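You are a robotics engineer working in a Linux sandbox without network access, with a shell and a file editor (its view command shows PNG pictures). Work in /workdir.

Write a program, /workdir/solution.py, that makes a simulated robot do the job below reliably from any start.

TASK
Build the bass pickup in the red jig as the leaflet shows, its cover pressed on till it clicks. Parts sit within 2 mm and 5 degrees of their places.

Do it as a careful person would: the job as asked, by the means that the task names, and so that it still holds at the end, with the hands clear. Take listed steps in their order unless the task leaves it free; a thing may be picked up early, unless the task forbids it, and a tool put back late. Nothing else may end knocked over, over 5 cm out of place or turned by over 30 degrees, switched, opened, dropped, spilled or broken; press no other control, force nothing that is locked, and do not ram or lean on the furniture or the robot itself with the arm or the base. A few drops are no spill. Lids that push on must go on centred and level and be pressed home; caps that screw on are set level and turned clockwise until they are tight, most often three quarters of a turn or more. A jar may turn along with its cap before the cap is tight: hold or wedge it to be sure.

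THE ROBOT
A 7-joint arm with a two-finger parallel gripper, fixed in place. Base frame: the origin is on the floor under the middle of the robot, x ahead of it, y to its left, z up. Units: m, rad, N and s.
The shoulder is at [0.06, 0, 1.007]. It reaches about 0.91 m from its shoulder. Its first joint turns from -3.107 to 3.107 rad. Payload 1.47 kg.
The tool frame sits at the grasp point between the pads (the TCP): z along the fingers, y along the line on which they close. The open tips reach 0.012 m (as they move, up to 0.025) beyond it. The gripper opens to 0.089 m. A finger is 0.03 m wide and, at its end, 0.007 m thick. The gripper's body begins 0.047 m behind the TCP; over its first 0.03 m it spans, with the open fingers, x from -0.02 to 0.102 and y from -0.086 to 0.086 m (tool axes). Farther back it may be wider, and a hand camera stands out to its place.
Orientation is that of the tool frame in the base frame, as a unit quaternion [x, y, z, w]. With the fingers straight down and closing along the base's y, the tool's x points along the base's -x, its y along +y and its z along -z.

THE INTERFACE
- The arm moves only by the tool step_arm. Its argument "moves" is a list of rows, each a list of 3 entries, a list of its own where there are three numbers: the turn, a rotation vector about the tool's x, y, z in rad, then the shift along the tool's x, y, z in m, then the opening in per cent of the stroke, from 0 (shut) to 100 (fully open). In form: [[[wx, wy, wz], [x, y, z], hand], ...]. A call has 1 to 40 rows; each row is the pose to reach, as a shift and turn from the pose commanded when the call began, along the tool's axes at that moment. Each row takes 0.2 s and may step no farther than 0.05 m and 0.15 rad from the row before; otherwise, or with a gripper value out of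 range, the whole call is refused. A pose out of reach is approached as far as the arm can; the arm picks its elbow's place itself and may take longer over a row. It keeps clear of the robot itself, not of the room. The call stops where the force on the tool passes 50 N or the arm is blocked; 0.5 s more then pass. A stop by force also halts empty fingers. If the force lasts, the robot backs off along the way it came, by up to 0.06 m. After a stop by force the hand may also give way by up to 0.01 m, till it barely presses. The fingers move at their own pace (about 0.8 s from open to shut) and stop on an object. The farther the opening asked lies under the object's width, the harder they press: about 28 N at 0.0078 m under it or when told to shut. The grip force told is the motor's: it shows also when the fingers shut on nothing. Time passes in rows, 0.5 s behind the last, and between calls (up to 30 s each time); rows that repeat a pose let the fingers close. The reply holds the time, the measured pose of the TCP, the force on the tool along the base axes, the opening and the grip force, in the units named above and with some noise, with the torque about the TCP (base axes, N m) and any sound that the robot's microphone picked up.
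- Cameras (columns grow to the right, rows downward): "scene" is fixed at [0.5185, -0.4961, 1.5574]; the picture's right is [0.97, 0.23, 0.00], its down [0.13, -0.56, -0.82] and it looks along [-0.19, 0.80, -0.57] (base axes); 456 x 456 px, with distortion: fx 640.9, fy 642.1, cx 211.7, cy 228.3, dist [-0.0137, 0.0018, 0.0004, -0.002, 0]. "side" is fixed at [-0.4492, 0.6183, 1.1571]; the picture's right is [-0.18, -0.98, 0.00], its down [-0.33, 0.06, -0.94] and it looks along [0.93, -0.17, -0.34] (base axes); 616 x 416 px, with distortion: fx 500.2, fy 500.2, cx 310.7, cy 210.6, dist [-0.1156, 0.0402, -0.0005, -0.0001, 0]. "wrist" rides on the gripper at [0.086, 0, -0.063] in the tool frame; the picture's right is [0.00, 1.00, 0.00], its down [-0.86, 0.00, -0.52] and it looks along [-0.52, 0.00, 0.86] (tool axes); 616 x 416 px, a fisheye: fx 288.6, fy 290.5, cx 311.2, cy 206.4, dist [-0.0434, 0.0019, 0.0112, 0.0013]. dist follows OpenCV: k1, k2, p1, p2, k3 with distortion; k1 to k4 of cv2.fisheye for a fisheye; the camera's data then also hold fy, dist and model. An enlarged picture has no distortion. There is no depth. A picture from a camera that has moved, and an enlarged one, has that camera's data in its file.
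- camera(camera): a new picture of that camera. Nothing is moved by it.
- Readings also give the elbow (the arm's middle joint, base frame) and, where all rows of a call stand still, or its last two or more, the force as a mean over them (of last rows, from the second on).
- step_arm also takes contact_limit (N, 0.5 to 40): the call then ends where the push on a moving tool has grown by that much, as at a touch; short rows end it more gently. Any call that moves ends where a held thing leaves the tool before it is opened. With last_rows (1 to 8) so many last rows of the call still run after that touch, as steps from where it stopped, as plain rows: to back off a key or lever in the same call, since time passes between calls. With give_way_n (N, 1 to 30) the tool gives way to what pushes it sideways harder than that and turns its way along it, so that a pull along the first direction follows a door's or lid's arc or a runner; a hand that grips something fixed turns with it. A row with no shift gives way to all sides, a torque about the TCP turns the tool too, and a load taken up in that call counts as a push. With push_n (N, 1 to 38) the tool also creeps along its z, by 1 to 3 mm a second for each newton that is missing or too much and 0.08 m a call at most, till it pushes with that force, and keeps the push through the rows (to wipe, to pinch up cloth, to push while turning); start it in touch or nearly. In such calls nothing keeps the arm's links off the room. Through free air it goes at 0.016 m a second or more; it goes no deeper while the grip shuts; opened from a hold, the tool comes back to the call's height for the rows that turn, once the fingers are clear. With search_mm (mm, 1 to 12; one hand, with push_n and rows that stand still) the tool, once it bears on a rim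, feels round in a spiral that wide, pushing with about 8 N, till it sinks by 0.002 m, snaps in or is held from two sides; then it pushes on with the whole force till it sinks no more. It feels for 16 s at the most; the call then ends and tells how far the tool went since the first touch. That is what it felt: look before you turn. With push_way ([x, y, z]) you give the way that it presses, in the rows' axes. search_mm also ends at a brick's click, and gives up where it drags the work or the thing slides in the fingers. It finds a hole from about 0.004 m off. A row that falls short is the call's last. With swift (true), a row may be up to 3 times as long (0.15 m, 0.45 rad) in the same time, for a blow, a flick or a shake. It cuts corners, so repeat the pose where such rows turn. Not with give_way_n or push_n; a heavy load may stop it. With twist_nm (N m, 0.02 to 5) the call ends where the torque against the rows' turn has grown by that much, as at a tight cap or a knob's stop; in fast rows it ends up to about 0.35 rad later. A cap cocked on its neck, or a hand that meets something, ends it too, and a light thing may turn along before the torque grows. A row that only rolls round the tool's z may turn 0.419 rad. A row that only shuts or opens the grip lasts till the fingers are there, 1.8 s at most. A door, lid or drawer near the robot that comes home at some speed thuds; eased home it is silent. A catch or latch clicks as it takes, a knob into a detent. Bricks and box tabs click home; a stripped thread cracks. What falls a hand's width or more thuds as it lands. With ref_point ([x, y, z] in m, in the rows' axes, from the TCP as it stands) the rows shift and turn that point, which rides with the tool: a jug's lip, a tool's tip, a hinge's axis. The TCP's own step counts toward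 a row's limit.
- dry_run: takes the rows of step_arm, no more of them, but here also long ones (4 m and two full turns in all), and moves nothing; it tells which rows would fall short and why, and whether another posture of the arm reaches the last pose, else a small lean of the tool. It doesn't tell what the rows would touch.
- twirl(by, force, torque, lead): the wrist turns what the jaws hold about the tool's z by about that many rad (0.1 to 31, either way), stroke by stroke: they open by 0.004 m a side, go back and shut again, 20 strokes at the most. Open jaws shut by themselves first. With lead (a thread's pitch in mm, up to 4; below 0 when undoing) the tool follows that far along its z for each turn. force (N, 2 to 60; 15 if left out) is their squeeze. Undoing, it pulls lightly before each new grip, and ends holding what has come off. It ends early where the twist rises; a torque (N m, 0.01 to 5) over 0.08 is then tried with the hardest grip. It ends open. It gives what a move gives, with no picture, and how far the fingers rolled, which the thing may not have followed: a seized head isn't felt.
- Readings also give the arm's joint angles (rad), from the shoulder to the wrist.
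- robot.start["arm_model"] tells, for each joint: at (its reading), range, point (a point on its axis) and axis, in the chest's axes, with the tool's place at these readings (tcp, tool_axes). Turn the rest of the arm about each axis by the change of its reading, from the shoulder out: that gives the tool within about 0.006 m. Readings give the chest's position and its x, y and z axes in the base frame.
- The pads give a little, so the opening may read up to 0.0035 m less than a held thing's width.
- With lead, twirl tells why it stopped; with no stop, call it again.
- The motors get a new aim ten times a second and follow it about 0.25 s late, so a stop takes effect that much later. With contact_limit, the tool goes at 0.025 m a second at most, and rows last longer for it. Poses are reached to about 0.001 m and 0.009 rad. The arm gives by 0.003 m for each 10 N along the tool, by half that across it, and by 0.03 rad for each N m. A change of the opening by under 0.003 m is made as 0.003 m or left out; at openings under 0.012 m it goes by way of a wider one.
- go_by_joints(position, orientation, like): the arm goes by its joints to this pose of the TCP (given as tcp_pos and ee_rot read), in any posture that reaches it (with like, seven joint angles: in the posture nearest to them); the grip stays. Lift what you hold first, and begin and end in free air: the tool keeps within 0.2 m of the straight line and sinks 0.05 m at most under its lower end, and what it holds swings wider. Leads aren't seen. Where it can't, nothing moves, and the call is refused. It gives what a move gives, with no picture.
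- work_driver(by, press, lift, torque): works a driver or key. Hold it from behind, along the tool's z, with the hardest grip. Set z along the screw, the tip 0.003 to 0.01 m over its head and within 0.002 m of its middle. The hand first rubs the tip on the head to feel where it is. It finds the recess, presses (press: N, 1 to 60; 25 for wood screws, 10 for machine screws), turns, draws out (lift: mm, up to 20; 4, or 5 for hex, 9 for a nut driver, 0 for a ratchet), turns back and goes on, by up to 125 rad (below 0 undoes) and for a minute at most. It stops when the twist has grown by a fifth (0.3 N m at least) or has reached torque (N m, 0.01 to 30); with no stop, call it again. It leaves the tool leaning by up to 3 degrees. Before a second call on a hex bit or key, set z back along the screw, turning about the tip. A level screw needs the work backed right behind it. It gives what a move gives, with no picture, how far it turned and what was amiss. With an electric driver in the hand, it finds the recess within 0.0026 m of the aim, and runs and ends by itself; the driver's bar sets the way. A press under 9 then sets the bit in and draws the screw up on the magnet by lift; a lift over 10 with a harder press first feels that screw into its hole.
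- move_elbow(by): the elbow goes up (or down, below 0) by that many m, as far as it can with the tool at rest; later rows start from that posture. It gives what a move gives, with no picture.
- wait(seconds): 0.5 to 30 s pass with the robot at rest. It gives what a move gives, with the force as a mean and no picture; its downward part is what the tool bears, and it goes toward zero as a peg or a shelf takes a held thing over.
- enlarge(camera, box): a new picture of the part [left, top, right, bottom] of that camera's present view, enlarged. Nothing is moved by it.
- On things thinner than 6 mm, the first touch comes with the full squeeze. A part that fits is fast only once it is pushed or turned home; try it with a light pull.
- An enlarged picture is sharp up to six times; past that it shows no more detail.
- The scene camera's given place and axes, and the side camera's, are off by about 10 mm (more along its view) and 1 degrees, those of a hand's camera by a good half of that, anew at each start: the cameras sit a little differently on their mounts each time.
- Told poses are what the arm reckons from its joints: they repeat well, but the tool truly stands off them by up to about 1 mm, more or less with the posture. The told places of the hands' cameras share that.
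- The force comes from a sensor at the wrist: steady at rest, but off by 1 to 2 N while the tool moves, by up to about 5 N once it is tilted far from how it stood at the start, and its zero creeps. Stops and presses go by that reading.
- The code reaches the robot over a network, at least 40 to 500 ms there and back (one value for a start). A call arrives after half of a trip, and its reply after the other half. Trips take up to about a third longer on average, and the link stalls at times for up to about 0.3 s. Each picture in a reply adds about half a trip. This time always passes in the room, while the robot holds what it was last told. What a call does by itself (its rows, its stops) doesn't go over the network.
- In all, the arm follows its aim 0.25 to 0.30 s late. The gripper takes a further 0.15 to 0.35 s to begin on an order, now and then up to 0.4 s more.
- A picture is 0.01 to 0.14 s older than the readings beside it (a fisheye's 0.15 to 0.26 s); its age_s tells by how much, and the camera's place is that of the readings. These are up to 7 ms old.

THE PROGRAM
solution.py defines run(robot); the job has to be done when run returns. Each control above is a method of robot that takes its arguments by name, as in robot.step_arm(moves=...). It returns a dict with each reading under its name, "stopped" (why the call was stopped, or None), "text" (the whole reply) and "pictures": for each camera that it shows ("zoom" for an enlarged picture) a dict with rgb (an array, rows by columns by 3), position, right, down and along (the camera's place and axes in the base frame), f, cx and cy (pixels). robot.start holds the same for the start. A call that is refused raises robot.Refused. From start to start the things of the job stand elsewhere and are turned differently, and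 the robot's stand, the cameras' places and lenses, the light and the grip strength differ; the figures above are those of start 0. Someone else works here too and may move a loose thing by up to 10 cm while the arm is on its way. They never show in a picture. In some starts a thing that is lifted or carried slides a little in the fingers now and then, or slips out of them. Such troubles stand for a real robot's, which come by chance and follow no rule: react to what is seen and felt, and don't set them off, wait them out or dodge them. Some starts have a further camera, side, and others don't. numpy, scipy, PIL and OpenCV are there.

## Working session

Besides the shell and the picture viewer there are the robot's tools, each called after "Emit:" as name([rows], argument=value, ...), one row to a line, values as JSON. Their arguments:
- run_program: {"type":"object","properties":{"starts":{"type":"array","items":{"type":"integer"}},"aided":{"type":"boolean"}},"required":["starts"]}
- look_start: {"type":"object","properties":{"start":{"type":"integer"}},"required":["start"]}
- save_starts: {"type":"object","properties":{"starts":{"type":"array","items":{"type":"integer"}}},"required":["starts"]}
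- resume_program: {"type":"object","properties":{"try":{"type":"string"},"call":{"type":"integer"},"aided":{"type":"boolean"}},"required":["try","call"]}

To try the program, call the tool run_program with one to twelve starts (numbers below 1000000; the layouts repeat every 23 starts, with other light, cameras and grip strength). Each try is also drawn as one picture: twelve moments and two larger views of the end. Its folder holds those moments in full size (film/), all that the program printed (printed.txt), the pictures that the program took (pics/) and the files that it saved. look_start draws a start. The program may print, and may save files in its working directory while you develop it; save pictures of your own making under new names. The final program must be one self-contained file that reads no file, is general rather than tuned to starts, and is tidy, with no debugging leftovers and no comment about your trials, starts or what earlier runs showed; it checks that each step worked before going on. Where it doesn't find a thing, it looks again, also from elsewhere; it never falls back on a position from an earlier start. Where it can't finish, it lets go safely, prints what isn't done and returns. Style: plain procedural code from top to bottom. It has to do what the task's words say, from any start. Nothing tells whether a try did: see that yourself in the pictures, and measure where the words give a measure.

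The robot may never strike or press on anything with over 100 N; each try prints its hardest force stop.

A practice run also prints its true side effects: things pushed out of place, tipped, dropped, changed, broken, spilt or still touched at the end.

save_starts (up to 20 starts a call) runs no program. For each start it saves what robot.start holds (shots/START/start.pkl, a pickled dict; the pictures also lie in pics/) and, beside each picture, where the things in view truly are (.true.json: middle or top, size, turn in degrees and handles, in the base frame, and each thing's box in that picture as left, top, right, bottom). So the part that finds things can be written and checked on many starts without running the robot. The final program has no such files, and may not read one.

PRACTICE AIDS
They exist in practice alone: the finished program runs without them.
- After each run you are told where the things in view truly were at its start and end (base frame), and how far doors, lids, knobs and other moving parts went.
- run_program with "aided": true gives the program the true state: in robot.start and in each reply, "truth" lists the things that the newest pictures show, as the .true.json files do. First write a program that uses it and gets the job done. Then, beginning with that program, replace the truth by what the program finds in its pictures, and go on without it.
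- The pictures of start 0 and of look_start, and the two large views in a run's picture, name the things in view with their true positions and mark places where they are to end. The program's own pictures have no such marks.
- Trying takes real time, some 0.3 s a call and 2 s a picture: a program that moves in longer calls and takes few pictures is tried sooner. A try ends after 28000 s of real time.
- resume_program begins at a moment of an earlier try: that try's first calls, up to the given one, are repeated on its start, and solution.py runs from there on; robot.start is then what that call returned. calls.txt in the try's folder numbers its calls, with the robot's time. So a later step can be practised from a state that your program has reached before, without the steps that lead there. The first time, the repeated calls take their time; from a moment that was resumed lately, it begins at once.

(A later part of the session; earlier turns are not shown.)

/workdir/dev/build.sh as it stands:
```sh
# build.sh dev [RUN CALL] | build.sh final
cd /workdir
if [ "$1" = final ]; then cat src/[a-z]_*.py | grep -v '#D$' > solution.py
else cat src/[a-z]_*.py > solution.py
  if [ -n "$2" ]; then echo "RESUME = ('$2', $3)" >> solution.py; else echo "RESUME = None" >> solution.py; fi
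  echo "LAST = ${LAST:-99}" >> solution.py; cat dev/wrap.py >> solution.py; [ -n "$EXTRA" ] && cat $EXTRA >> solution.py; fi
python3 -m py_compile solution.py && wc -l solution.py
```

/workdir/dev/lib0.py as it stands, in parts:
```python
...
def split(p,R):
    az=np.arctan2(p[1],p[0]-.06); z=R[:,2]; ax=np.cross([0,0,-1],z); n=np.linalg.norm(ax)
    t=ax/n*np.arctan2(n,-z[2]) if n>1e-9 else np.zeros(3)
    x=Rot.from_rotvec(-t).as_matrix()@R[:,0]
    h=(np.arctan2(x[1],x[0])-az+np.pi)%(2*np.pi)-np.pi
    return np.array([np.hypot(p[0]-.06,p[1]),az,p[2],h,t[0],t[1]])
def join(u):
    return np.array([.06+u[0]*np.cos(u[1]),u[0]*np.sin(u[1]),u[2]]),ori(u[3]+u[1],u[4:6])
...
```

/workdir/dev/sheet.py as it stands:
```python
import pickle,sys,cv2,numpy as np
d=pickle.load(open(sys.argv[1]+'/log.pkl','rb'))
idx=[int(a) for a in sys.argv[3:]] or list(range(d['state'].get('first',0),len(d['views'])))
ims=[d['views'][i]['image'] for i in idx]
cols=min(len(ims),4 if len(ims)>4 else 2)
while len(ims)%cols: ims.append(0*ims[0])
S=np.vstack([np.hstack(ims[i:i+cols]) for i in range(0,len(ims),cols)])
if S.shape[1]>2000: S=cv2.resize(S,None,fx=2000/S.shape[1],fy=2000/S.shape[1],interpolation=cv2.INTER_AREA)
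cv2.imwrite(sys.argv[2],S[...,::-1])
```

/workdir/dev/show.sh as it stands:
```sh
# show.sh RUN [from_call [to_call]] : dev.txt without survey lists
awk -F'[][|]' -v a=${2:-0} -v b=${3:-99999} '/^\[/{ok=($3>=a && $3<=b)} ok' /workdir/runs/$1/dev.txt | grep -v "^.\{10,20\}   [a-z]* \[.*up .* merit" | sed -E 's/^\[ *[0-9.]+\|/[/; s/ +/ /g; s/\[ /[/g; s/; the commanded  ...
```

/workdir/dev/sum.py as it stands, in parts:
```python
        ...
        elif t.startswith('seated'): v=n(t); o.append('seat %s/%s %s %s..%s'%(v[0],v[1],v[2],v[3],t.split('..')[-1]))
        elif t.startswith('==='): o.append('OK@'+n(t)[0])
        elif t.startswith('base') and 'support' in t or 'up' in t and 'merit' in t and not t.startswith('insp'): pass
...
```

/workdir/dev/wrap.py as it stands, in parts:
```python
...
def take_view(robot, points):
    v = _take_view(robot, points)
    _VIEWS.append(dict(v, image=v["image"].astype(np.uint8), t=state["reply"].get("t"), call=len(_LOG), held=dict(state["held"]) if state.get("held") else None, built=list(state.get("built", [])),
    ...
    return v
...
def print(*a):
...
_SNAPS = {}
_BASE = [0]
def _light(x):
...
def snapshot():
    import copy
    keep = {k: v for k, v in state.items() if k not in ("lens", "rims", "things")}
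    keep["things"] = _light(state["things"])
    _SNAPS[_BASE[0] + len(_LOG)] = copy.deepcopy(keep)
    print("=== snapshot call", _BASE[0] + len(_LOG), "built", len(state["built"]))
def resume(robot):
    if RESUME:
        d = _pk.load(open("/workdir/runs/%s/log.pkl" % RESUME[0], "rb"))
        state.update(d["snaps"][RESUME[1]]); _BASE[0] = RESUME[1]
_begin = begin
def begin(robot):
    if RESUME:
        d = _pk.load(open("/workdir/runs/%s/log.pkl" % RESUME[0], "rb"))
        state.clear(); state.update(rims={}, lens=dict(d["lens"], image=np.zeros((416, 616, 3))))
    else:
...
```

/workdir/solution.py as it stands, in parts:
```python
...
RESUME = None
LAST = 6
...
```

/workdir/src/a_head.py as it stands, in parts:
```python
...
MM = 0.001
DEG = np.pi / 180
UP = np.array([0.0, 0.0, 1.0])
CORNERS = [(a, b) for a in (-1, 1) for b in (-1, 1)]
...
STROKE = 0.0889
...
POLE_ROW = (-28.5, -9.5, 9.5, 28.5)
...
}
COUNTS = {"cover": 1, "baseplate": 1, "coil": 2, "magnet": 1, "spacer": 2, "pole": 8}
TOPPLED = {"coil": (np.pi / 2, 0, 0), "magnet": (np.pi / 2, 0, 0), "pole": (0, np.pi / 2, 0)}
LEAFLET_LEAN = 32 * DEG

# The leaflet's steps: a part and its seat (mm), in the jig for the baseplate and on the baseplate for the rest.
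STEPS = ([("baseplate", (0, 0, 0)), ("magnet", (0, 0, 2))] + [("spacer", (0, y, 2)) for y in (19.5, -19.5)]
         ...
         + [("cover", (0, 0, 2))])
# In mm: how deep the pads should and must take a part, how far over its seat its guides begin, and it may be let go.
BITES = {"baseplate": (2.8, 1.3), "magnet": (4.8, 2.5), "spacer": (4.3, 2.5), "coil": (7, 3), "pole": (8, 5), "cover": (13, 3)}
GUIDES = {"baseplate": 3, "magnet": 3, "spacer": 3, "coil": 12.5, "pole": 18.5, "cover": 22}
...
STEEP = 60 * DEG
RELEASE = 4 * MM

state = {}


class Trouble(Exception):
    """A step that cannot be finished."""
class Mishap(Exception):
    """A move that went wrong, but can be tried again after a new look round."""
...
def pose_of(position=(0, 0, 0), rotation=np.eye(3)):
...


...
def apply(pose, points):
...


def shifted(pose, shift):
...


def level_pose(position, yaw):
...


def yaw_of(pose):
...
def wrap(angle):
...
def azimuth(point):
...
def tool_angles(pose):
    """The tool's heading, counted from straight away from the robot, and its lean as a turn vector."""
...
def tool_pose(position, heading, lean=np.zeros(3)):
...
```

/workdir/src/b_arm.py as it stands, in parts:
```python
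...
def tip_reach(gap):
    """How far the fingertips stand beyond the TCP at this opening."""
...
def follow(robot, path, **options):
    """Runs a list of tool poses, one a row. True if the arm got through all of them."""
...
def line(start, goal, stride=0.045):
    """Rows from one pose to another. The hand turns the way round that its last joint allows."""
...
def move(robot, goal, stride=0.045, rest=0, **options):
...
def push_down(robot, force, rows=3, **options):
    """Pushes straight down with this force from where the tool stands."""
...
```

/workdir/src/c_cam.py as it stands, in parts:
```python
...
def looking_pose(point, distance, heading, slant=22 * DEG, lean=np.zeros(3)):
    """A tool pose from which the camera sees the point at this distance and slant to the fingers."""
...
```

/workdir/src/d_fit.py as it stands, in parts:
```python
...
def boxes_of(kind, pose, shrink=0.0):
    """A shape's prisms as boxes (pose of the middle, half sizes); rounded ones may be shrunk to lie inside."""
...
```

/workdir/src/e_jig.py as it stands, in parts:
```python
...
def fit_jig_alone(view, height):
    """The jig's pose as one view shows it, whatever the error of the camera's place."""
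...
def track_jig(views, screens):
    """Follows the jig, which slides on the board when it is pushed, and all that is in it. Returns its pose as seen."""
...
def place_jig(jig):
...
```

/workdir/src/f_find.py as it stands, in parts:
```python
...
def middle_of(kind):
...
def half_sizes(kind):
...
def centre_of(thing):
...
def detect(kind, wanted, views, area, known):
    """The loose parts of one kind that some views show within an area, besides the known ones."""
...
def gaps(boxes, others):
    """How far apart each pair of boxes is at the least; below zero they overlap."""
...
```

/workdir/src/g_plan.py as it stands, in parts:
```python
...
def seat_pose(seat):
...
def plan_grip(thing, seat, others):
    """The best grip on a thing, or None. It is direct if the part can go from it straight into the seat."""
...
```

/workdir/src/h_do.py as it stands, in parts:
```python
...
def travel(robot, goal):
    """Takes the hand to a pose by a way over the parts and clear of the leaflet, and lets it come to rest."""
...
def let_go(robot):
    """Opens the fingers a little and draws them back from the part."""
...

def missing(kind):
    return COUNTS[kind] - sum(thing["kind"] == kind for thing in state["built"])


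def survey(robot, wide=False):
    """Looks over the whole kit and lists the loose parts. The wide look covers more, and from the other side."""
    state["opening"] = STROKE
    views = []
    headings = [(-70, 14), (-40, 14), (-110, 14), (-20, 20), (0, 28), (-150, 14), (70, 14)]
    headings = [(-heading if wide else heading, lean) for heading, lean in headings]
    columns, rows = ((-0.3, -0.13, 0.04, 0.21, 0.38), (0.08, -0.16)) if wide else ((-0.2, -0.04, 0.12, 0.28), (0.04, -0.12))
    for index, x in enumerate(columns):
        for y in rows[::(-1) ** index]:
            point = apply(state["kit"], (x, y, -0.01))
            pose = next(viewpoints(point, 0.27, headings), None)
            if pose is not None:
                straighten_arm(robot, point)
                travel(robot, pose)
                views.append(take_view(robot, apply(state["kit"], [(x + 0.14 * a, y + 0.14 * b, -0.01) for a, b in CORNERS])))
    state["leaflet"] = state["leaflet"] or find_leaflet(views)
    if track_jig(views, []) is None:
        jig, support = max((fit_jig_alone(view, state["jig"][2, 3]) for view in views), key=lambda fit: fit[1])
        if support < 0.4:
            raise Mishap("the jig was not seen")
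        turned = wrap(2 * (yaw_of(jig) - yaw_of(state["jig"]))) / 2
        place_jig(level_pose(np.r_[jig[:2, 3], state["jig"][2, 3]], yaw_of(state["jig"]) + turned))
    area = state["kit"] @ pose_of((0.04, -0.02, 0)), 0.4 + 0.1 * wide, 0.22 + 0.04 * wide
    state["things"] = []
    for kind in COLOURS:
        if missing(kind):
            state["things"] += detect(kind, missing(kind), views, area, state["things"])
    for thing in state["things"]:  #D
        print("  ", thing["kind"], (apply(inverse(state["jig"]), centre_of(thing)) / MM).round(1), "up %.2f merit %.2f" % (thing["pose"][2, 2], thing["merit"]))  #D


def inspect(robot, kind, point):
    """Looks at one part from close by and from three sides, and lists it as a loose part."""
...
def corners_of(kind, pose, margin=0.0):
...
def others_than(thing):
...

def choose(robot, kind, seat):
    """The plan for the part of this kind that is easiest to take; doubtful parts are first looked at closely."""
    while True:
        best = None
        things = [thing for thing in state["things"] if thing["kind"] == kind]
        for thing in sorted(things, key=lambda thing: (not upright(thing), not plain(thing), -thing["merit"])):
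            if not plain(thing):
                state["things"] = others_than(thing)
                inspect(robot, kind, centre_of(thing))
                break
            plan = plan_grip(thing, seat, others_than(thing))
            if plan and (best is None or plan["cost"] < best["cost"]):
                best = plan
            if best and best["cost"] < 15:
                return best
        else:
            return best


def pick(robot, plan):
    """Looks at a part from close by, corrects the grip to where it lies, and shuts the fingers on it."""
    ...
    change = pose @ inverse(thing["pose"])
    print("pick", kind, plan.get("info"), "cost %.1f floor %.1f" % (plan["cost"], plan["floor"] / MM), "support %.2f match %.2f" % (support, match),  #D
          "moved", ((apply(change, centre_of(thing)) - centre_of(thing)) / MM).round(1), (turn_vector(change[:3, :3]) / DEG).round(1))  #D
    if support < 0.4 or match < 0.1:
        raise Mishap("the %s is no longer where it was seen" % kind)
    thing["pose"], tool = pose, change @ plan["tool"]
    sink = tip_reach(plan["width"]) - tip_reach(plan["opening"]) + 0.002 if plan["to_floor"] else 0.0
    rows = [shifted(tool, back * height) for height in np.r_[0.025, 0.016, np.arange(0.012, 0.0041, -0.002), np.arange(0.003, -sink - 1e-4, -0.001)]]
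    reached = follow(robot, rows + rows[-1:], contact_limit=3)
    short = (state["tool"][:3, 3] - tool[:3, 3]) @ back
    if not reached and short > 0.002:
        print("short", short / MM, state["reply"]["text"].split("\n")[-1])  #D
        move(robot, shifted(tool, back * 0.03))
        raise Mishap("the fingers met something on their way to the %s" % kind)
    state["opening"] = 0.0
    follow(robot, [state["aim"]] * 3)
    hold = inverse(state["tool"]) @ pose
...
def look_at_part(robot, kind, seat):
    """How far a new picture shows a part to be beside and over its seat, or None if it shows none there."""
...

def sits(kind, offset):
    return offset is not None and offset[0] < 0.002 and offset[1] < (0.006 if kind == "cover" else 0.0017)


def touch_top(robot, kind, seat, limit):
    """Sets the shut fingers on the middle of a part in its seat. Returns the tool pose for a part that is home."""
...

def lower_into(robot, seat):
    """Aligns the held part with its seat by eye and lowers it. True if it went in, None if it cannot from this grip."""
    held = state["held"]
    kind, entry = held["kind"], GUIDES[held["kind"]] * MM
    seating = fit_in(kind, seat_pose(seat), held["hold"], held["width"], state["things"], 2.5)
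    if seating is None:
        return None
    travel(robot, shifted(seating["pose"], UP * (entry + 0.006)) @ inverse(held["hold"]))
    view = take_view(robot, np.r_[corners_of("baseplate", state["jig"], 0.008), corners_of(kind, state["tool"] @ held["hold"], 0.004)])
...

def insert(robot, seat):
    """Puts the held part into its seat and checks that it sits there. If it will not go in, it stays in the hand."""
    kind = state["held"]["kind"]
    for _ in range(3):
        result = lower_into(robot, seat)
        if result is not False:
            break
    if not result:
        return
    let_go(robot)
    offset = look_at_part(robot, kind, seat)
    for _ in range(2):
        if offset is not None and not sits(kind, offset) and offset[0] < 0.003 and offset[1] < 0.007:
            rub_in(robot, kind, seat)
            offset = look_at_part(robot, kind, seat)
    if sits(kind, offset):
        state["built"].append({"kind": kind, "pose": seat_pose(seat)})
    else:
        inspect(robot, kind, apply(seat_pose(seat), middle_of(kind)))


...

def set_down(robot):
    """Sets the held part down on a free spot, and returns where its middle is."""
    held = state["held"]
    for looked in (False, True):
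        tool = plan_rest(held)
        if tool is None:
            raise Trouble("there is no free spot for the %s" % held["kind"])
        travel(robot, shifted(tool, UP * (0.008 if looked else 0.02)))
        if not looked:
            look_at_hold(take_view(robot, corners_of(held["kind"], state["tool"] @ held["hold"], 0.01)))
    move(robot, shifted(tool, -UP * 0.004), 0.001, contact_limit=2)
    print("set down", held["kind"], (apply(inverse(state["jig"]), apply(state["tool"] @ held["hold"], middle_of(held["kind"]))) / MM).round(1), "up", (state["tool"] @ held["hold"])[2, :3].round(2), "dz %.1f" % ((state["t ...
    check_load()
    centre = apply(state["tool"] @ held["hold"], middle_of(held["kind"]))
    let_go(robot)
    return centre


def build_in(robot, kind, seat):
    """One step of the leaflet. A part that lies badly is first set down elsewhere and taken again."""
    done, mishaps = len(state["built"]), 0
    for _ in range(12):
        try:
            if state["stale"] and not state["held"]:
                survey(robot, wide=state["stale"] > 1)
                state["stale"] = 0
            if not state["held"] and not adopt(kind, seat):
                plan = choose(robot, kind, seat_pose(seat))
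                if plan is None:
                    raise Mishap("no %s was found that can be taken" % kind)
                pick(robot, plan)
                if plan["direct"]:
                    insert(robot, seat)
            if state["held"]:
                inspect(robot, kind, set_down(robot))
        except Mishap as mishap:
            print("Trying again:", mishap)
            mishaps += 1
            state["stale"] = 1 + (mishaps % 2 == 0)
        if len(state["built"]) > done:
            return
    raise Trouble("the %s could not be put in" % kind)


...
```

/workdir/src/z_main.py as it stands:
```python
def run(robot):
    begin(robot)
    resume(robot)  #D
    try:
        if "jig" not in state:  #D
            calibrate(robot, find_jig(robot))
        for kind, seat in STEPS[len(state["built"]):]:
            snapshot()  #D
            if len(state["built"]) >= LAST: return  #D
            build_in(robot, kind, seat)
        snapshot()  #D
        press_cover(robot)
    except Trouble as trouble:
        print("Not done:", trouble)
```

```bash
cd /workdir; cp -r src /tmp/src_015; python3 - <<'E'
import re
def sub(path, a, b, n=1):
    s=open(path).read(); assert s.count(a)>=1, (path,a); open(path,'w').write(s.replace(a,b) if n==0 else s.replace(a,b,n))
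A='src/a_head.py'
sub(A,'COUNTS = {"cover": 1, "baseplate": 1, "coil": 2, "magnet": 1, "spacer": 2, "pole": 8}\n','')
s=open(A).read()
i=s.index("# The leaflet's steps"); j=s.index("# In mm: how deep")
s=s[:i]+'''# The leaflet's steps in their order: the parts and their seats (mm, in the jig).
SEATS = {
    "baseplate": [(0, 0, 0)],
    "magnet": [(0, 0, 2)],
    "spacer": [(0, y, 2) for y in (19.5, -19.5)],
    "coil": [(0, y, 8) for y in (11.5, -11.5)],
    "pole": [(x, y, 2) for y in (11.5, -11.5) for x in POLE_ROW],
    "cover": [(0, 0, 2)],
}
'''+s[j:]
s=s.replace('RELEASE = 4 * MM\n','RELEASE = 4 * MM\nFLUSH = 0.9 * MM\nUNCLICKED = 3.5 * MM\n')
open(A,'w').write(s)

H='src/h_do.py'
s=open(H).read()
s=s.replace('''def missing(kind):
    return COUNTS[kind] - sum(thing["kind"] == kind for thing in state["built"])
''','''def free_seats(kind):
    return [seat for seat in SEATS[kind] if not any((thing["kind"], thing["seat"]) == (kind, seat) for thing in state["built"])]


def locate_jig(views):
    """Finds the jig in some views, even if it has been moved far."""
    if track_jig(views, []) is None:
        jig, support = max((fit_jig_alone(view, state["jig"][2, 3]) for view in views), key=lambda fit: fit[1])
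        if support < 0.4:
            raise Mishap("the jig was not seen")
        turned = wrap(2 * (yaw_of(jig) - yaw_of(state["jig"]))) / 2
        place_jig(level_pose(np.r_[jig[:2, 3], state["jig"][2, 3]], yaw_of(state["jig"]) + turned))


def look_for_jig(robot):
    """Looks for the jig from high above, past the part in the hand."""
    middle = state["jig"][:3, 3]
    travel(robot, looking_pose(middle, 0.33, tool_angles(state["aim"])[0], 3 * DEG))
    locate_jig([take_view(robot, middle + 0.18 * np.array([(a, b, 0) for a, b in CORNERS]))])
''')
i=s.index('    if track_jig(views, []) is None:', s.index('def survey')); j=s.index('    area = state["kit"] @ pose_of((0.04')
s=s[:i]+'    locate_jig(views)\n'+s[j:]
s=s.replace('''        if missing(kind):
            state["things"] += detect(kind, missing(kind), views''','''        if free_seats(kind):
            state["things"] += detect(kind, len(free_seats(kind)), views''')
s=s.replace('''def choose(robot, kind, seat):
    """The plan for the part of this kind that is easiest to take; doubtful parts are first looked at closely."""
    while True:
        best = None
        things = [thing for thing in state["things"] if thing["kind"] == kind]
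''','''def in_the_way(thing):
    """Whether a loose part lies where the pickup is being built."""
    zone = state["jig"] @ pose_of(UP * 0.031), np.array([0.056, 0.038, 0.03])
    return gaps(boxes_of(thing["kind"], thing["pose"], 0.3)[:1], [zone]).min() < 0


def choose(robot, kind, seat):
    """The plan for a part that is in the way, or else for the easiest of this kind. Doubtful ones get a closer look first."""
    while True:
        best = None
        things = list(filter(in_the_way, state["things"])) or [thing for thing in state["things"] if thing["kind"] == kind]
''')
s=s.replace('''                inspect(robot, kind, centre_of(thing))
                break
            plan = plan_grip(thing, seat, others_than(thing))''','''                inspect(robot, thing["kind"], centre_of(thing))
                break
            plan = plan_grip(thing, seat if thing["kind"] == kind else None, others_than(thing))''')
s=s.replace('''    reached = follow(robot, rows + rows[-1:], contact_limit=3)''','''    reached = follow(robot, line(state["aim"], rows[0]) + rows[1:] + rows[-1:], contact_limit=3)''')
i=s.index('def sits('); j=s.index('def lower_into(')
s=s[:i]+'''def touch_top(robot, tool, start):
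    """Lowers the fingertips from this height over a pose till they touch. Returns how far over the pose that is."""
    heights = np.r_[np.arange(start, 0.006, -0.002), MM * np.arange(5, -5, -1), -4 * MM]
    move(robot, shifted(tool, UP * start))
    follow(robot, [shifted(tool, UP * height) for height in heights], contact_limit=2)
    print("  touch %.1f" % ((state["tool"][2, 3] - tool[2, 3]) / MM))  #D
    return state["tool"][2, 3] - tool[2, 3]


def hover_over(robot, kind, seat):
    """Takes the shut fingers over a seat. Returns the tool pose at which they touch a part that is home in it."""
    home = seat_pose(seat)
    top = apply(home, 2 * middle_of(kind))
    headings = [wrap(yaw_of(home) + flip + (kind == "pole") * np.pi / 2 - azimuth(top)) for flip in (0, np.pi)]
    now = tool_angles(state["aim"])[0]
    tool = tool_pose(top + UP * tip_reach(0), min(headings, key=lambda heading: abs(heading - now) + 9 * (abs(heading) > 3)))
    state["opening"] = 0.0
    travel(robot, shifted(tool, UP * 0.024))
    return tool


def help_home(robot, kind, seat):
    """Feels how high a part stands in its seat, and presses it down its guides or rubs it off a rim. True if it is home."""
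    tool = hover_over(robot, kind, seat)
    rise = touch_top(robot, tool, 0.024)
    for force in (8, 14):
        if FLUSH < rise < (GUIDES[kind] - 4) * MM:
            push_down(robot, force, 8)
        elif FLUSH < rise < 0.007:
            angles = np.arange(0, 4.5 * np.pi, 0.55)
            rows = [shifted(state["aim"], min(0.0004 * angle, 0.0018) * np.array([np.cos(angle), np.sin(angle), 0])) for angle in angles]
            follow(robot, rows + [state["aim"]] * 2, push_n=2.5)
        else:
            break
        print("  helped to %.1f" % ((state["tool"][2, 3] - tool[2, 3]) / MM), state["reply"]["force"])  #D
        rise = touch_top(robot, tool, rise + 0.003)
    move(robot, shifted(tool, UP * 0.04))
    return abs(rise) < FLUSH


'''+s[j:]
i=s.index('def insert('); j=s.index('def set_down(')
s=s[:i]+'''def count_in(kind, seat):
    state["built"].append({"kind": kind, "seat": seat, "pose": seat_pose(seat)})


def sits(robot, kind, seat, side, rise):
    """Whether a part that is seen this far beside and over its seat is in it. Where the eye is in doubt, the fingers feel it."""
    if side < 0.0017 and rise < (UNCLICKED + MM if kind == "cover" else 0.0014):
        return True
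    return kind != "cover" and side < 0.004 and rise < 0.008 + 0.007 * (kind == "pole") and help_home(robot, kind, seat)


def insert(robot, seat):
    """Puts the held part into its seat and checks that it sits there. If it will not go in, it stays in the hand."""
    kind = state["held"]["kind"]
    for _ in range(3):
        result = lower_into(robot, seat)
        if result is not False:
            break
    if result:
        let_go(robot)
        offset = look_at_part(robot, kind, seat)
        if sits(robot, kind, seat, *offset) if offset else kind == "pole" and help_home(robot, kind, seat):
            count_in(kind, seat)
        else:
            inspect(robot, kind, apply(seat_pose(seat), middle_of(kind)))


def adopt(robot, kind):
    """Counts a loose part that is found lying in a free seat as built in. True if there is one."""
    for seat in free_seats(kind):
        home = seat_pose(seat)
        for thing in state["things"]:
            if thing["kind"] == kind and abs(thing["pose"][2, 2]) > 0.99 and not thing.get("tried"):
                askew = abs(thing["pose"][:3, 0] @ home[:3, 1]) * half_sizes(kind)[0] * (kind != "pole")
                side = np.linalg.norm((centre_of(thing) - home[:3, 3])[:2]) + askew
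                rise = corners_of(kind, thing["pose"])[:, 2].max() - corners_of(kind, home)[:, 2].max()
                if sits(robot, kind, seat, side, rise):
                    state["things"] = others_than(thing)
                    count_in(kind, seat)
                    return True
                thing["tried"] = side < 0.004
    return False


'''+s[j:]
i=s.index('def build_in(')
s=s[:i]+'''def place_next(robot, kind):
    """Fills a free seat of this kind. A part that lies badly or in the way is instead set down elsewhere, for a better grip."""
    if state["stale"] and state["held"]:
        look_for_jig(robot)
    elif state["stale"]:
        survey(robot, wide=state["stale"] % 2 == 0)
        state["stale"] = 0
    if not state["held"] and not adopt(robot, kind):
        seat = free_seats(kind)[0]
        plan = choose(robot, kind, seat_pose(seat))
        if plan is None:
            raise Mishap("no %s was found that can be taken" % kind)
        pick(robot, plan)
        if plan["direct"]:
            insert(robot, seat)
    if state["held"]:
        inspect(robot, state["held"]["kind"], set_down(robot))


def build_in(robot, kind):
    """One step of the leaflet. After a mishap the kit is looked over anew, every other time more widely."""
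    attempts, mishaps = 0, 0
    while free_seats(kind):
        snapshot()  #D
        if len(state["built"]) >= LAST: raise Trouble("LAST")  #D
        done = len(state["built"])
        try:
            place_next(robot, kind)
        except (Mishap, robot.Refused) as mishap:
            print("Trying again:", mishap)
            mishaps += 1
            state["stale"] = mishaps
        attempts, mishaps = (0, 0) if len(state["built"]) > done else (attempts + 1, mishaps)
        if attempts == 12:
            raise Trouble("the %s could not be put in" % kind)


def press_cover(robot):
    """Presses on the cover's middle with shut fingers till it clicks, and feels that it stays down."""
    tool = hover_over(robot, "cover", SEATS["cover"][0])
    touch_top(robot, tool, 0.012)
    for force in (20, 28, 36):
        push_down(robot, force, 12)
        print("press", force, "%.1f" % ((state["tool"][2, 3] - tool[2, 3]) / MM), state["reply"]["force"], state["reply"]["text"].split("\\n")[13:])  #D
        clicked = "snap" in state["reply"]["text"] or "click" in state["reply"]["text"]
        if clicked:
            break
    rise = touch_top(robot, tool, 0.006)
    move(robot, shifted(tool, UP * 0.04))
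    if abs(rise) > FLUSH + clicked * 0.5 * MM:
        raise Trouble("the cover did not click home")


def clear_hand(robot):
    """Sets down what the hand still holds, and lifts the open hand clear of the work."""
    if state["held"]:
        try:
            set_down(robot)
        except (Trouble, Mishap, robot.Refused):
            move(robot, shifted(state["aim"], -UP * 0.3), 0.004, contact_limit=3)
            let_go(robot)
    move(robot, shifted(state["aim"], UP * 0.04))
    state["opening"] = STROKE
    move(robot, shifted(state["aim"], UP * 0.06), rest=2)


'''
open(H,'w').write(s)
open('src/z_main.py','w').write('''def run(robot):
    begin(robot)
    resume(robot)  #D
    steps = [kind for kind in SEATS] + ["press on the cover"]
    try:
        calibrate(robot, find_jig(robot))
        for kind in SEATS:
            build_in(robot, kind)
            steps.remove(kind)
        snapshot()  #D
        press_cover(robot)
        print("The pickup is built and its cover has clicked home.")
    except (Trouble, Mishap, robot.Refused) as trouble:
        print("Stopped, as %s. Not done: %s." % (trouble, ", ".join(steps)))
    clear_hand(robot)
''')
W='dev/wrap.py'
sub(W,'_begin = begin\n','''_begin = begin
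if RESUME:
    find_jig = lambda robot: None
    calibrate = lambda robot, jig: None
''')
sub(W,'''        state.update(d["snaps"][RESUME[1]]); _BASE[0] = RESUME[1]
''','''        state.update(d["snaps"][RESUME[1]]); _BASE[0] = RESUME[1]
        for t in state["built"]:
            t.setdefault("seat", min(SEATS[t["kind"]], key=lambda s: np.linalg.norm(seat_pose(s)[:3, 3] - t["pose"][:3, 3])))
''')
sub(W,'''    print("=== snapshot call", _BASE[0] + len(_LOG), "built", len(state["built"]))''','''    print("=== snapshot call" if len(state["built"]) != _BASE[1] else "--- again", _BASE[0] + len(_LOG), "built", len(state["built"])); _BASE[1] = len(state["built"])''')
sub(W,'_BASE = [0]','_BASE = [0, -1]')
sub('dev/sum.py',"        elif t.startswith('==='):","        elif t.startswith('---'): o.append('@'+n(t.split('again')[1])[0])\n        elif t.startswith('==='):")
E
grep -n "COUNTS\|STEPS\|missing(" src/*.py dev/*.py | head; LAST=6 bash dev/build.sh dev 015_start0 118; grep -n "heard" -r runs/014_start17/dev.txt | cut -c1-300
```

```text
dev/evalplan.py:5:    for kind,seat in STEPS:
1617 solution.py
224:[ 680.5|310|v99] press 20 -0.4 [-5.1, -3.1, 20.3] ['heard: snap']
```

Emit:
resume_program(try="015_start0", call=118)

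```text
start 0: the program ran to its end; ended at 953 s after 429 calls; force stops 0; side effects: none; picture: runs/016_start0/film.png
truly, at the start (base frame, m): brass baseplate middle [0.159, 0.668, 0.763], turned -45.0 degrees; bar magnet middle [0.19, 0.753, 0.754], turned 44.0 degrees; wooden spacer middle [0.324, 0.443, 0.743], turned -52.0 degrees; wound coil middle [0.511, 0.284, 0.746], turned -17.0 degrees; wooden spacer middle [0.359, 0.717, 0.751], turned -96.0 degrees; wound coil middle [0.528, 0.449, 0.754], turned -136.0 degrees; steel pole piece middle [0.356, 0.481, 0.759], turned -17.0 degrees; steel pole piece middle [0.425, 0.525, 0.759], turned -106.0 degrees; steel pole piece middle [0.453, 0.461, 0.759], turned 20.0 degrees; steel pole piece middle [0.559, 0.37, 0.751], turned 176.0 degrees; steel pole piece middle [0.472, 0.508, 0.759], turned 160.0 degrees; steel pole piece middle [0.55, 0.566, 0.751], turned -148.0 degrees; steel pole piece middle [0.441, 0.324, 0.751], turned -13.0 degrees; steel pole piece middle [0.367, 0.334, 0.751], turned -84.0 degrees; white pickup cover middle [0.277, 0.786, 0.759], turned -45.0 degrees
truly, at the end (base frame, m): brass baseplate middle [0.345, 0.604, 0.768], turned -45.0 degrees; bar magnet middle [0.345, 0.604, 0.765], turned 135.0 degrees; wooden spacer middle [0.332, 0.59, 0.765], turned -45.0 degrees; wound coil middle [0.354, 0.612, 0.776], turned -45.0 degrees; wooden spacer middle [0.358, 0.62, 0.767], turned -45.0 degrees; wound coil middle [0.529, 0.451, 0.754], turned -136.0 degrees; steel pole piece middle [0.357, 0.483, 0.759], turned -17.0 degrees; steel pole piece middle [0.426, 0.528, 0.759], turned -106.0 degrees; steel pole piece middle [0.453, 0.463, 0.759],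 turned 20.0 degrees; steel pole piece middle [0.559, 0.37, 0.751], turned 176.0 degrees; steel pole piece middle [0.473, 0.51, 0.759], turned 160.0 degrees; steel pole piece middle [0.55, 0.566, 0.751], turned -148.0 degrees; steel pole piece middle [0.441, 0.324, 0.751], turned -13.0 degrees; steel pole piece middle [0.367, 0.334, 0.751], turned -84.0 degrees; white pickup cover middle [0.278, 0.789, 0.759], turned -45.0 degrees; red pickup jig middle [0.345, 0.603, 0.755], turned -45.0 degrees
[ 947.5|545|v72] Stopped, as the coil could not be put in. Not done: coil, pole, cover, press on the cover.
```

```bash
cd /workdir; bash dev/show.sh 016_start0 118 215; python3 dev/sheet.py runs/016_start0 /tmp/s.png 1 2 3 4 5 6 7 8
```

```text
[118|v0] === snapshot call 118 built 4
[120|v1] pick coil [22. 0. 0. 0. 7. 5.5] cost 0.2 floor 6.0 support 0.94 match 0.85 moved [0.4 0.2 0.2] [-0.1 -0. -0.1]
[122|v1] closed: short -0.7 gap 22.0 of 22.0 force [-0.4, -0.3, 0.3] 27.6
[124|v2] hold support 0.92 shift [0.6 -0. 2.8] [-0.1 0.2 0. ]
[124|v2] jig support 0.83 [0.2 0.5 0.7] -0.0
[124|v2] base baseplate support 0.83 [0.4 0.6 0. ] 0.0
[125|v2] over [-0.2 0.7 15.8] lift 0.0
[126|v2] down [-0.1 -0. 3.2] [-0.3, -0.4, 0.6] True
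[128|v3] jig support 0.87 [-0.4 -0.4 0.2] 0.0
[128|v3] base baseplate support 0.80 [0.4 0.7 0. ] -0.0
[128|v3] seated support 0.95 match 0.98 side 0.4 z 0.5..4.3
[131|v3] touch 2.9
[132|v3] helped to 2.4 [-1.5, -2.4, 7.8]
[134|v3] touch 2.8
[135|v3] helped to 2.1 [-2.6, -5.3, 13.5]
[137|v3] touch 2.7
[144|v6] inspected coil [0.5 12. 16.1] up [0.04 -0.01 1. ] merit 0.81 off [0.7 -0.1 1.8]
[144|v6] --- again 144 built 4
[147|v6] touch 2.8
[148|v6] helped to 2.4 [-2.2, -3.0, 8.3]
[150|v6] touch 2.8
[151|v6] helped to 2.5 [-2.4, -5.0, 13.5]
[153|v6] touch 2.7
[157|v7] pick coil [22. 0. 0. 0. 7. 5.5] cost 0.2 floor 6.7 support 0.92 match 0.97 moved [0.8 0.7 0.4] [-0. 0.1 0.2]
[159|v7] closed: short 0.6 gap 22.0 of 22.0 force [-0.2, 0.0, 0.4] 27.7
[161|v8] hold support 0.92 shift [0.6 -0. -0.4] [0.2 0.3 0.1]
[161|v8] jig support 0.85 [0.1 0.7 0.6] -0.1
[161|v8] base baseplate support 0.83 [0.3 0.5 0. ] -0.2
[162|v8] over [-0.2 -0. 15.5] lift 0.0
[163|v8] down [0.2 0.3 8.8] [-0.4, -0.1, -0.5] True
[164|v8] search [-1.1 0.6 2.9] [-0.3, -0.2, 0.8] t 11.1  3: it sank and bears agai
[166|v9] jig support 0.87 [-0.3 -0.2 0.1] 0.1
[166|v9] base baseplate support 0.80 [-0.5 0.6 0. ] 0.1
[166|v9] seated support 0.93 match 0.97 side 0.4 z 0.1..4.5
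[169|v9] touch 2.6
[170|v9] helped to 2.2 [-0.8, -3.8, 8.2]
[172|v9] touch 2.6
[173|v9] helped to 1.9 [-0.7, -6.8, 13.6]
[175|v9] touch 2.3
[182|v12] inspected coil [-0.5 12.2 16.9] up [0.04 0.01 1. ] merit 0.82 off [0.1 0.9 2.6]
[182|v12] --- again 182 built 4
[185|v12] touch 2.6
[186|v12] helped to 2.2 [-0.6, -3.0, 7.4]
[188|v12] touch 2.5
[189|v12] helped to 1.8 [-1.8, -5.0, 13.6]
[191|v12] touch 2.3
[194|v13] pick coil [22. 0. 0. 0. 7. 5.5] cost 0.2 floor 7.7 support 0.93 match 0.98 moved [0.4 0.6 0.4] [0.1 0. -0.1]
[196|v13] closed: short -0.0 gap 22.0 of 22.0 force [-0.5, 0.0, 0.1] 27.8
[198|v14] hold support 0.92 shift [0.7 -0.1 0. ] [-0.1 0.5 -0. ]
[198|v14] jig support 0.83 [-0.3 0.8 0.4] -0.0
[198|v14] base baseplate support 0.84 [-0.5 0.5 0. ] -0.1
[199|v14] over [0.1 -0.4 14.8] lift 0.0
[200|v14] down [-0.2 -0. 8.4] [-0.7, 0.0, -0.9] True
[201|v14] search [-1.2 -0.9 3. ] [-0.2, -0.7, 1.8] t 9.6  3: it sank and bears agai
[203|v15] jig support 0.85 [-0.1 -0.3 0.3] -0.0
[203|v15] base baseplate support 0.84 [-0.3 0.3 0. ] 0.3
[203|v15] seated support 0.93 match 0.94 side 0.4 z 0.2..4.3
[206|v15] touch 2.9
[207|v15] helped to 2.3 [-1.7, -4.2, 7.5]
[209|v15] touch 2.8
[210|v15] helped to 2.1 [-2.2, -5.3, 13.8]
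[212|v15] touch 3.0
```

View /tmp/s.png

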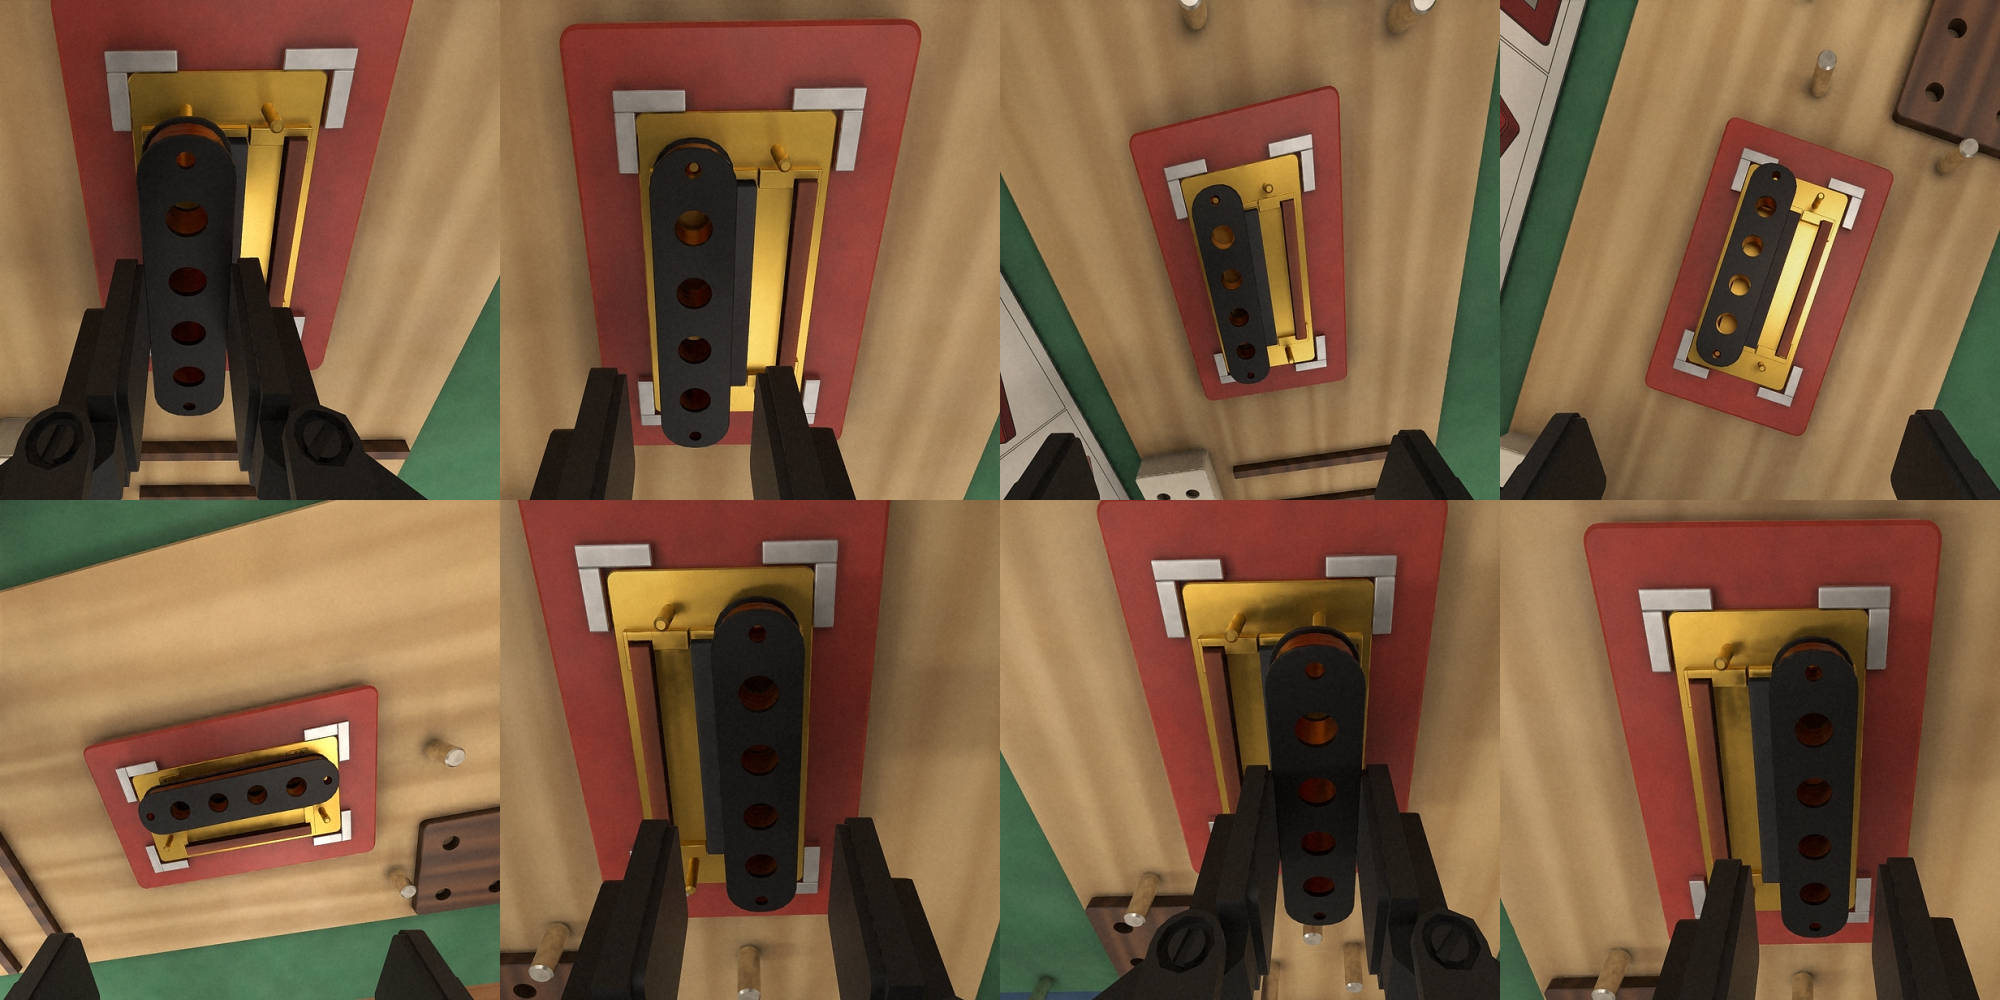

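```bash
cd /workdir; bash dev/show.sh 015_start0 30 103 | grep -v "base base\|jig sup"
```

```text
[39|v14] pick baseplate [53.6 0. 0. 0. 2.8 4. ] cost 1.0 floor 5.8 support 0.77 match 0.92 moved [0.2 -0.2 0.9] [0.3 0.2 -0.1]
[41|v14] closed: short -0.1 gap 54.0 of 53.6 force [0.1, 0.0, 0.4] 27.8
[43|v15] hold support 0.79 shift [0.3 -0. -0.1] [-0.1 0.2 0. ]
[44|v15] over [0.2 -0.3 5.6] lift 0.5
[45|v15] down [-0.1 -0.3 0.5] [0.1, 0.0, -0.9] False
[47|v16] seated support 0.78 match 0.86 side 0.3 z 0.3..0.5
[47|v16] === snapshot call 47 built 1
[53|v19] inspected magnet [-217.8 1.5 -5.5] up [0. 1. -0.] merit 0.89 off [-0.5 -0.6 0. ]
[55|v20] pick magnet [71.9 10. 24. 0. 4.8 4. ] cost 24.1 floor 3.9 support 0.93 match 0.98 moved [0.8 -0.1 -0.2] [0.1 0.1 -0.1]
[57|v20] closed: short 0.2 gap 72.1 of 71.9 force [0.0, -0.2, 0.0] 27.4
[59|v21] hold support 0.95 shift [0.1 -0.1 0.3] [0.1 0.9 -0.1]
[61|v21] set down magnet [-20. -150. -13.2] up [0. 0.73 0.68] dz 0.4 [-0.4, -0.4, 1.0]
[68|v24] inspected magnet [-20.1 -154.7 -16.8] up [0. -0. 1.] merit 0.93 off [-3.5 -3.2 -3.6]
[72|v25] pick magnet [12.3 0. 0. 0. 4.8 5.5] cost 0.2 floor 1.3 support 0.94 match 0.98 moved [-0.5 -0. -0.1] [-0. -0. -0.1]
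[74|v25] closed: short 0.2 gap 12.4 of 12.3 force [-0.2, 0.0, 0.7] 27.8
[76|v26] hold support 0.92 shift [-0.4 -0.2 0.3] [-0. -0.4 -0. ]
[77|v26] over [0.5 -0.1 6.1] lift 0.0
[78|v26] down [0.1 0. -0.3] [0.6, 0.2, 2.0] False
[80|v27] seated support 0.91 match 0.98 side 1.0 z -0.2..1.2
[80|v27] === snapshot call 80 built 2
[82|v28] pick spacer [5.6 0. 18. 0. 4.3 5.5] cost 1.9 floor 1.2 support 0.97 match 0.95 moved [-0.1 -0. 0. ] [-0. 0. -0.1]
[84|v28] closed: short -0.3 gap 5.6 of 5.6 force [0.2, -0.1, 0.3] 27.1
[86|v29] hold support 0.87 shift [0.8 -0.2 0.2] [-0.1 -2.2 0.6]
[87|v29] over [-0.1 0.4 6.4] lift 0.0
[88|v29] down [0.1 -0.3 3.4] [-0.3, -0.1, 0.8] True
[89|v29] search [-1.2 1.3 0.5] [-0.1, 0.1, 1.3] t 8.8  3: it sank and bears agai
[91|v30] seated support 0.89 match 0.97 side 1.4 z 0.2..0.2
[91|v30] === snapshot call 91 built 3
[93|v31] pick spacer [71.9 -14.7 0. 0. 4.3 2. ] cost 26.0 floor 1.8 support 0.90 match 0.94 moved [0.1 -0.4 -0.1] [0.1 -0.1 -0.4]
[95|v31] closed: short -0.5 gap 72.1 of 71.9 force [-0.1, -0.1, 0.2] 27.8
[97|v32] hold support 0.97 shift [-0.4 0.1 -0.3] [-0.4 3.7 0.8]
[99|v32] set down spacer [-20.8 -149.8 -16.8] up [-0. -0. 1.] dz 0.4 [-0.1, 0.1, 0.4]
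```

```bash
cd /workdir; python3 dev/sheet.py runs/015_start0 /tmp/s.png 27 28 29 37
```

```text
(no output)
```

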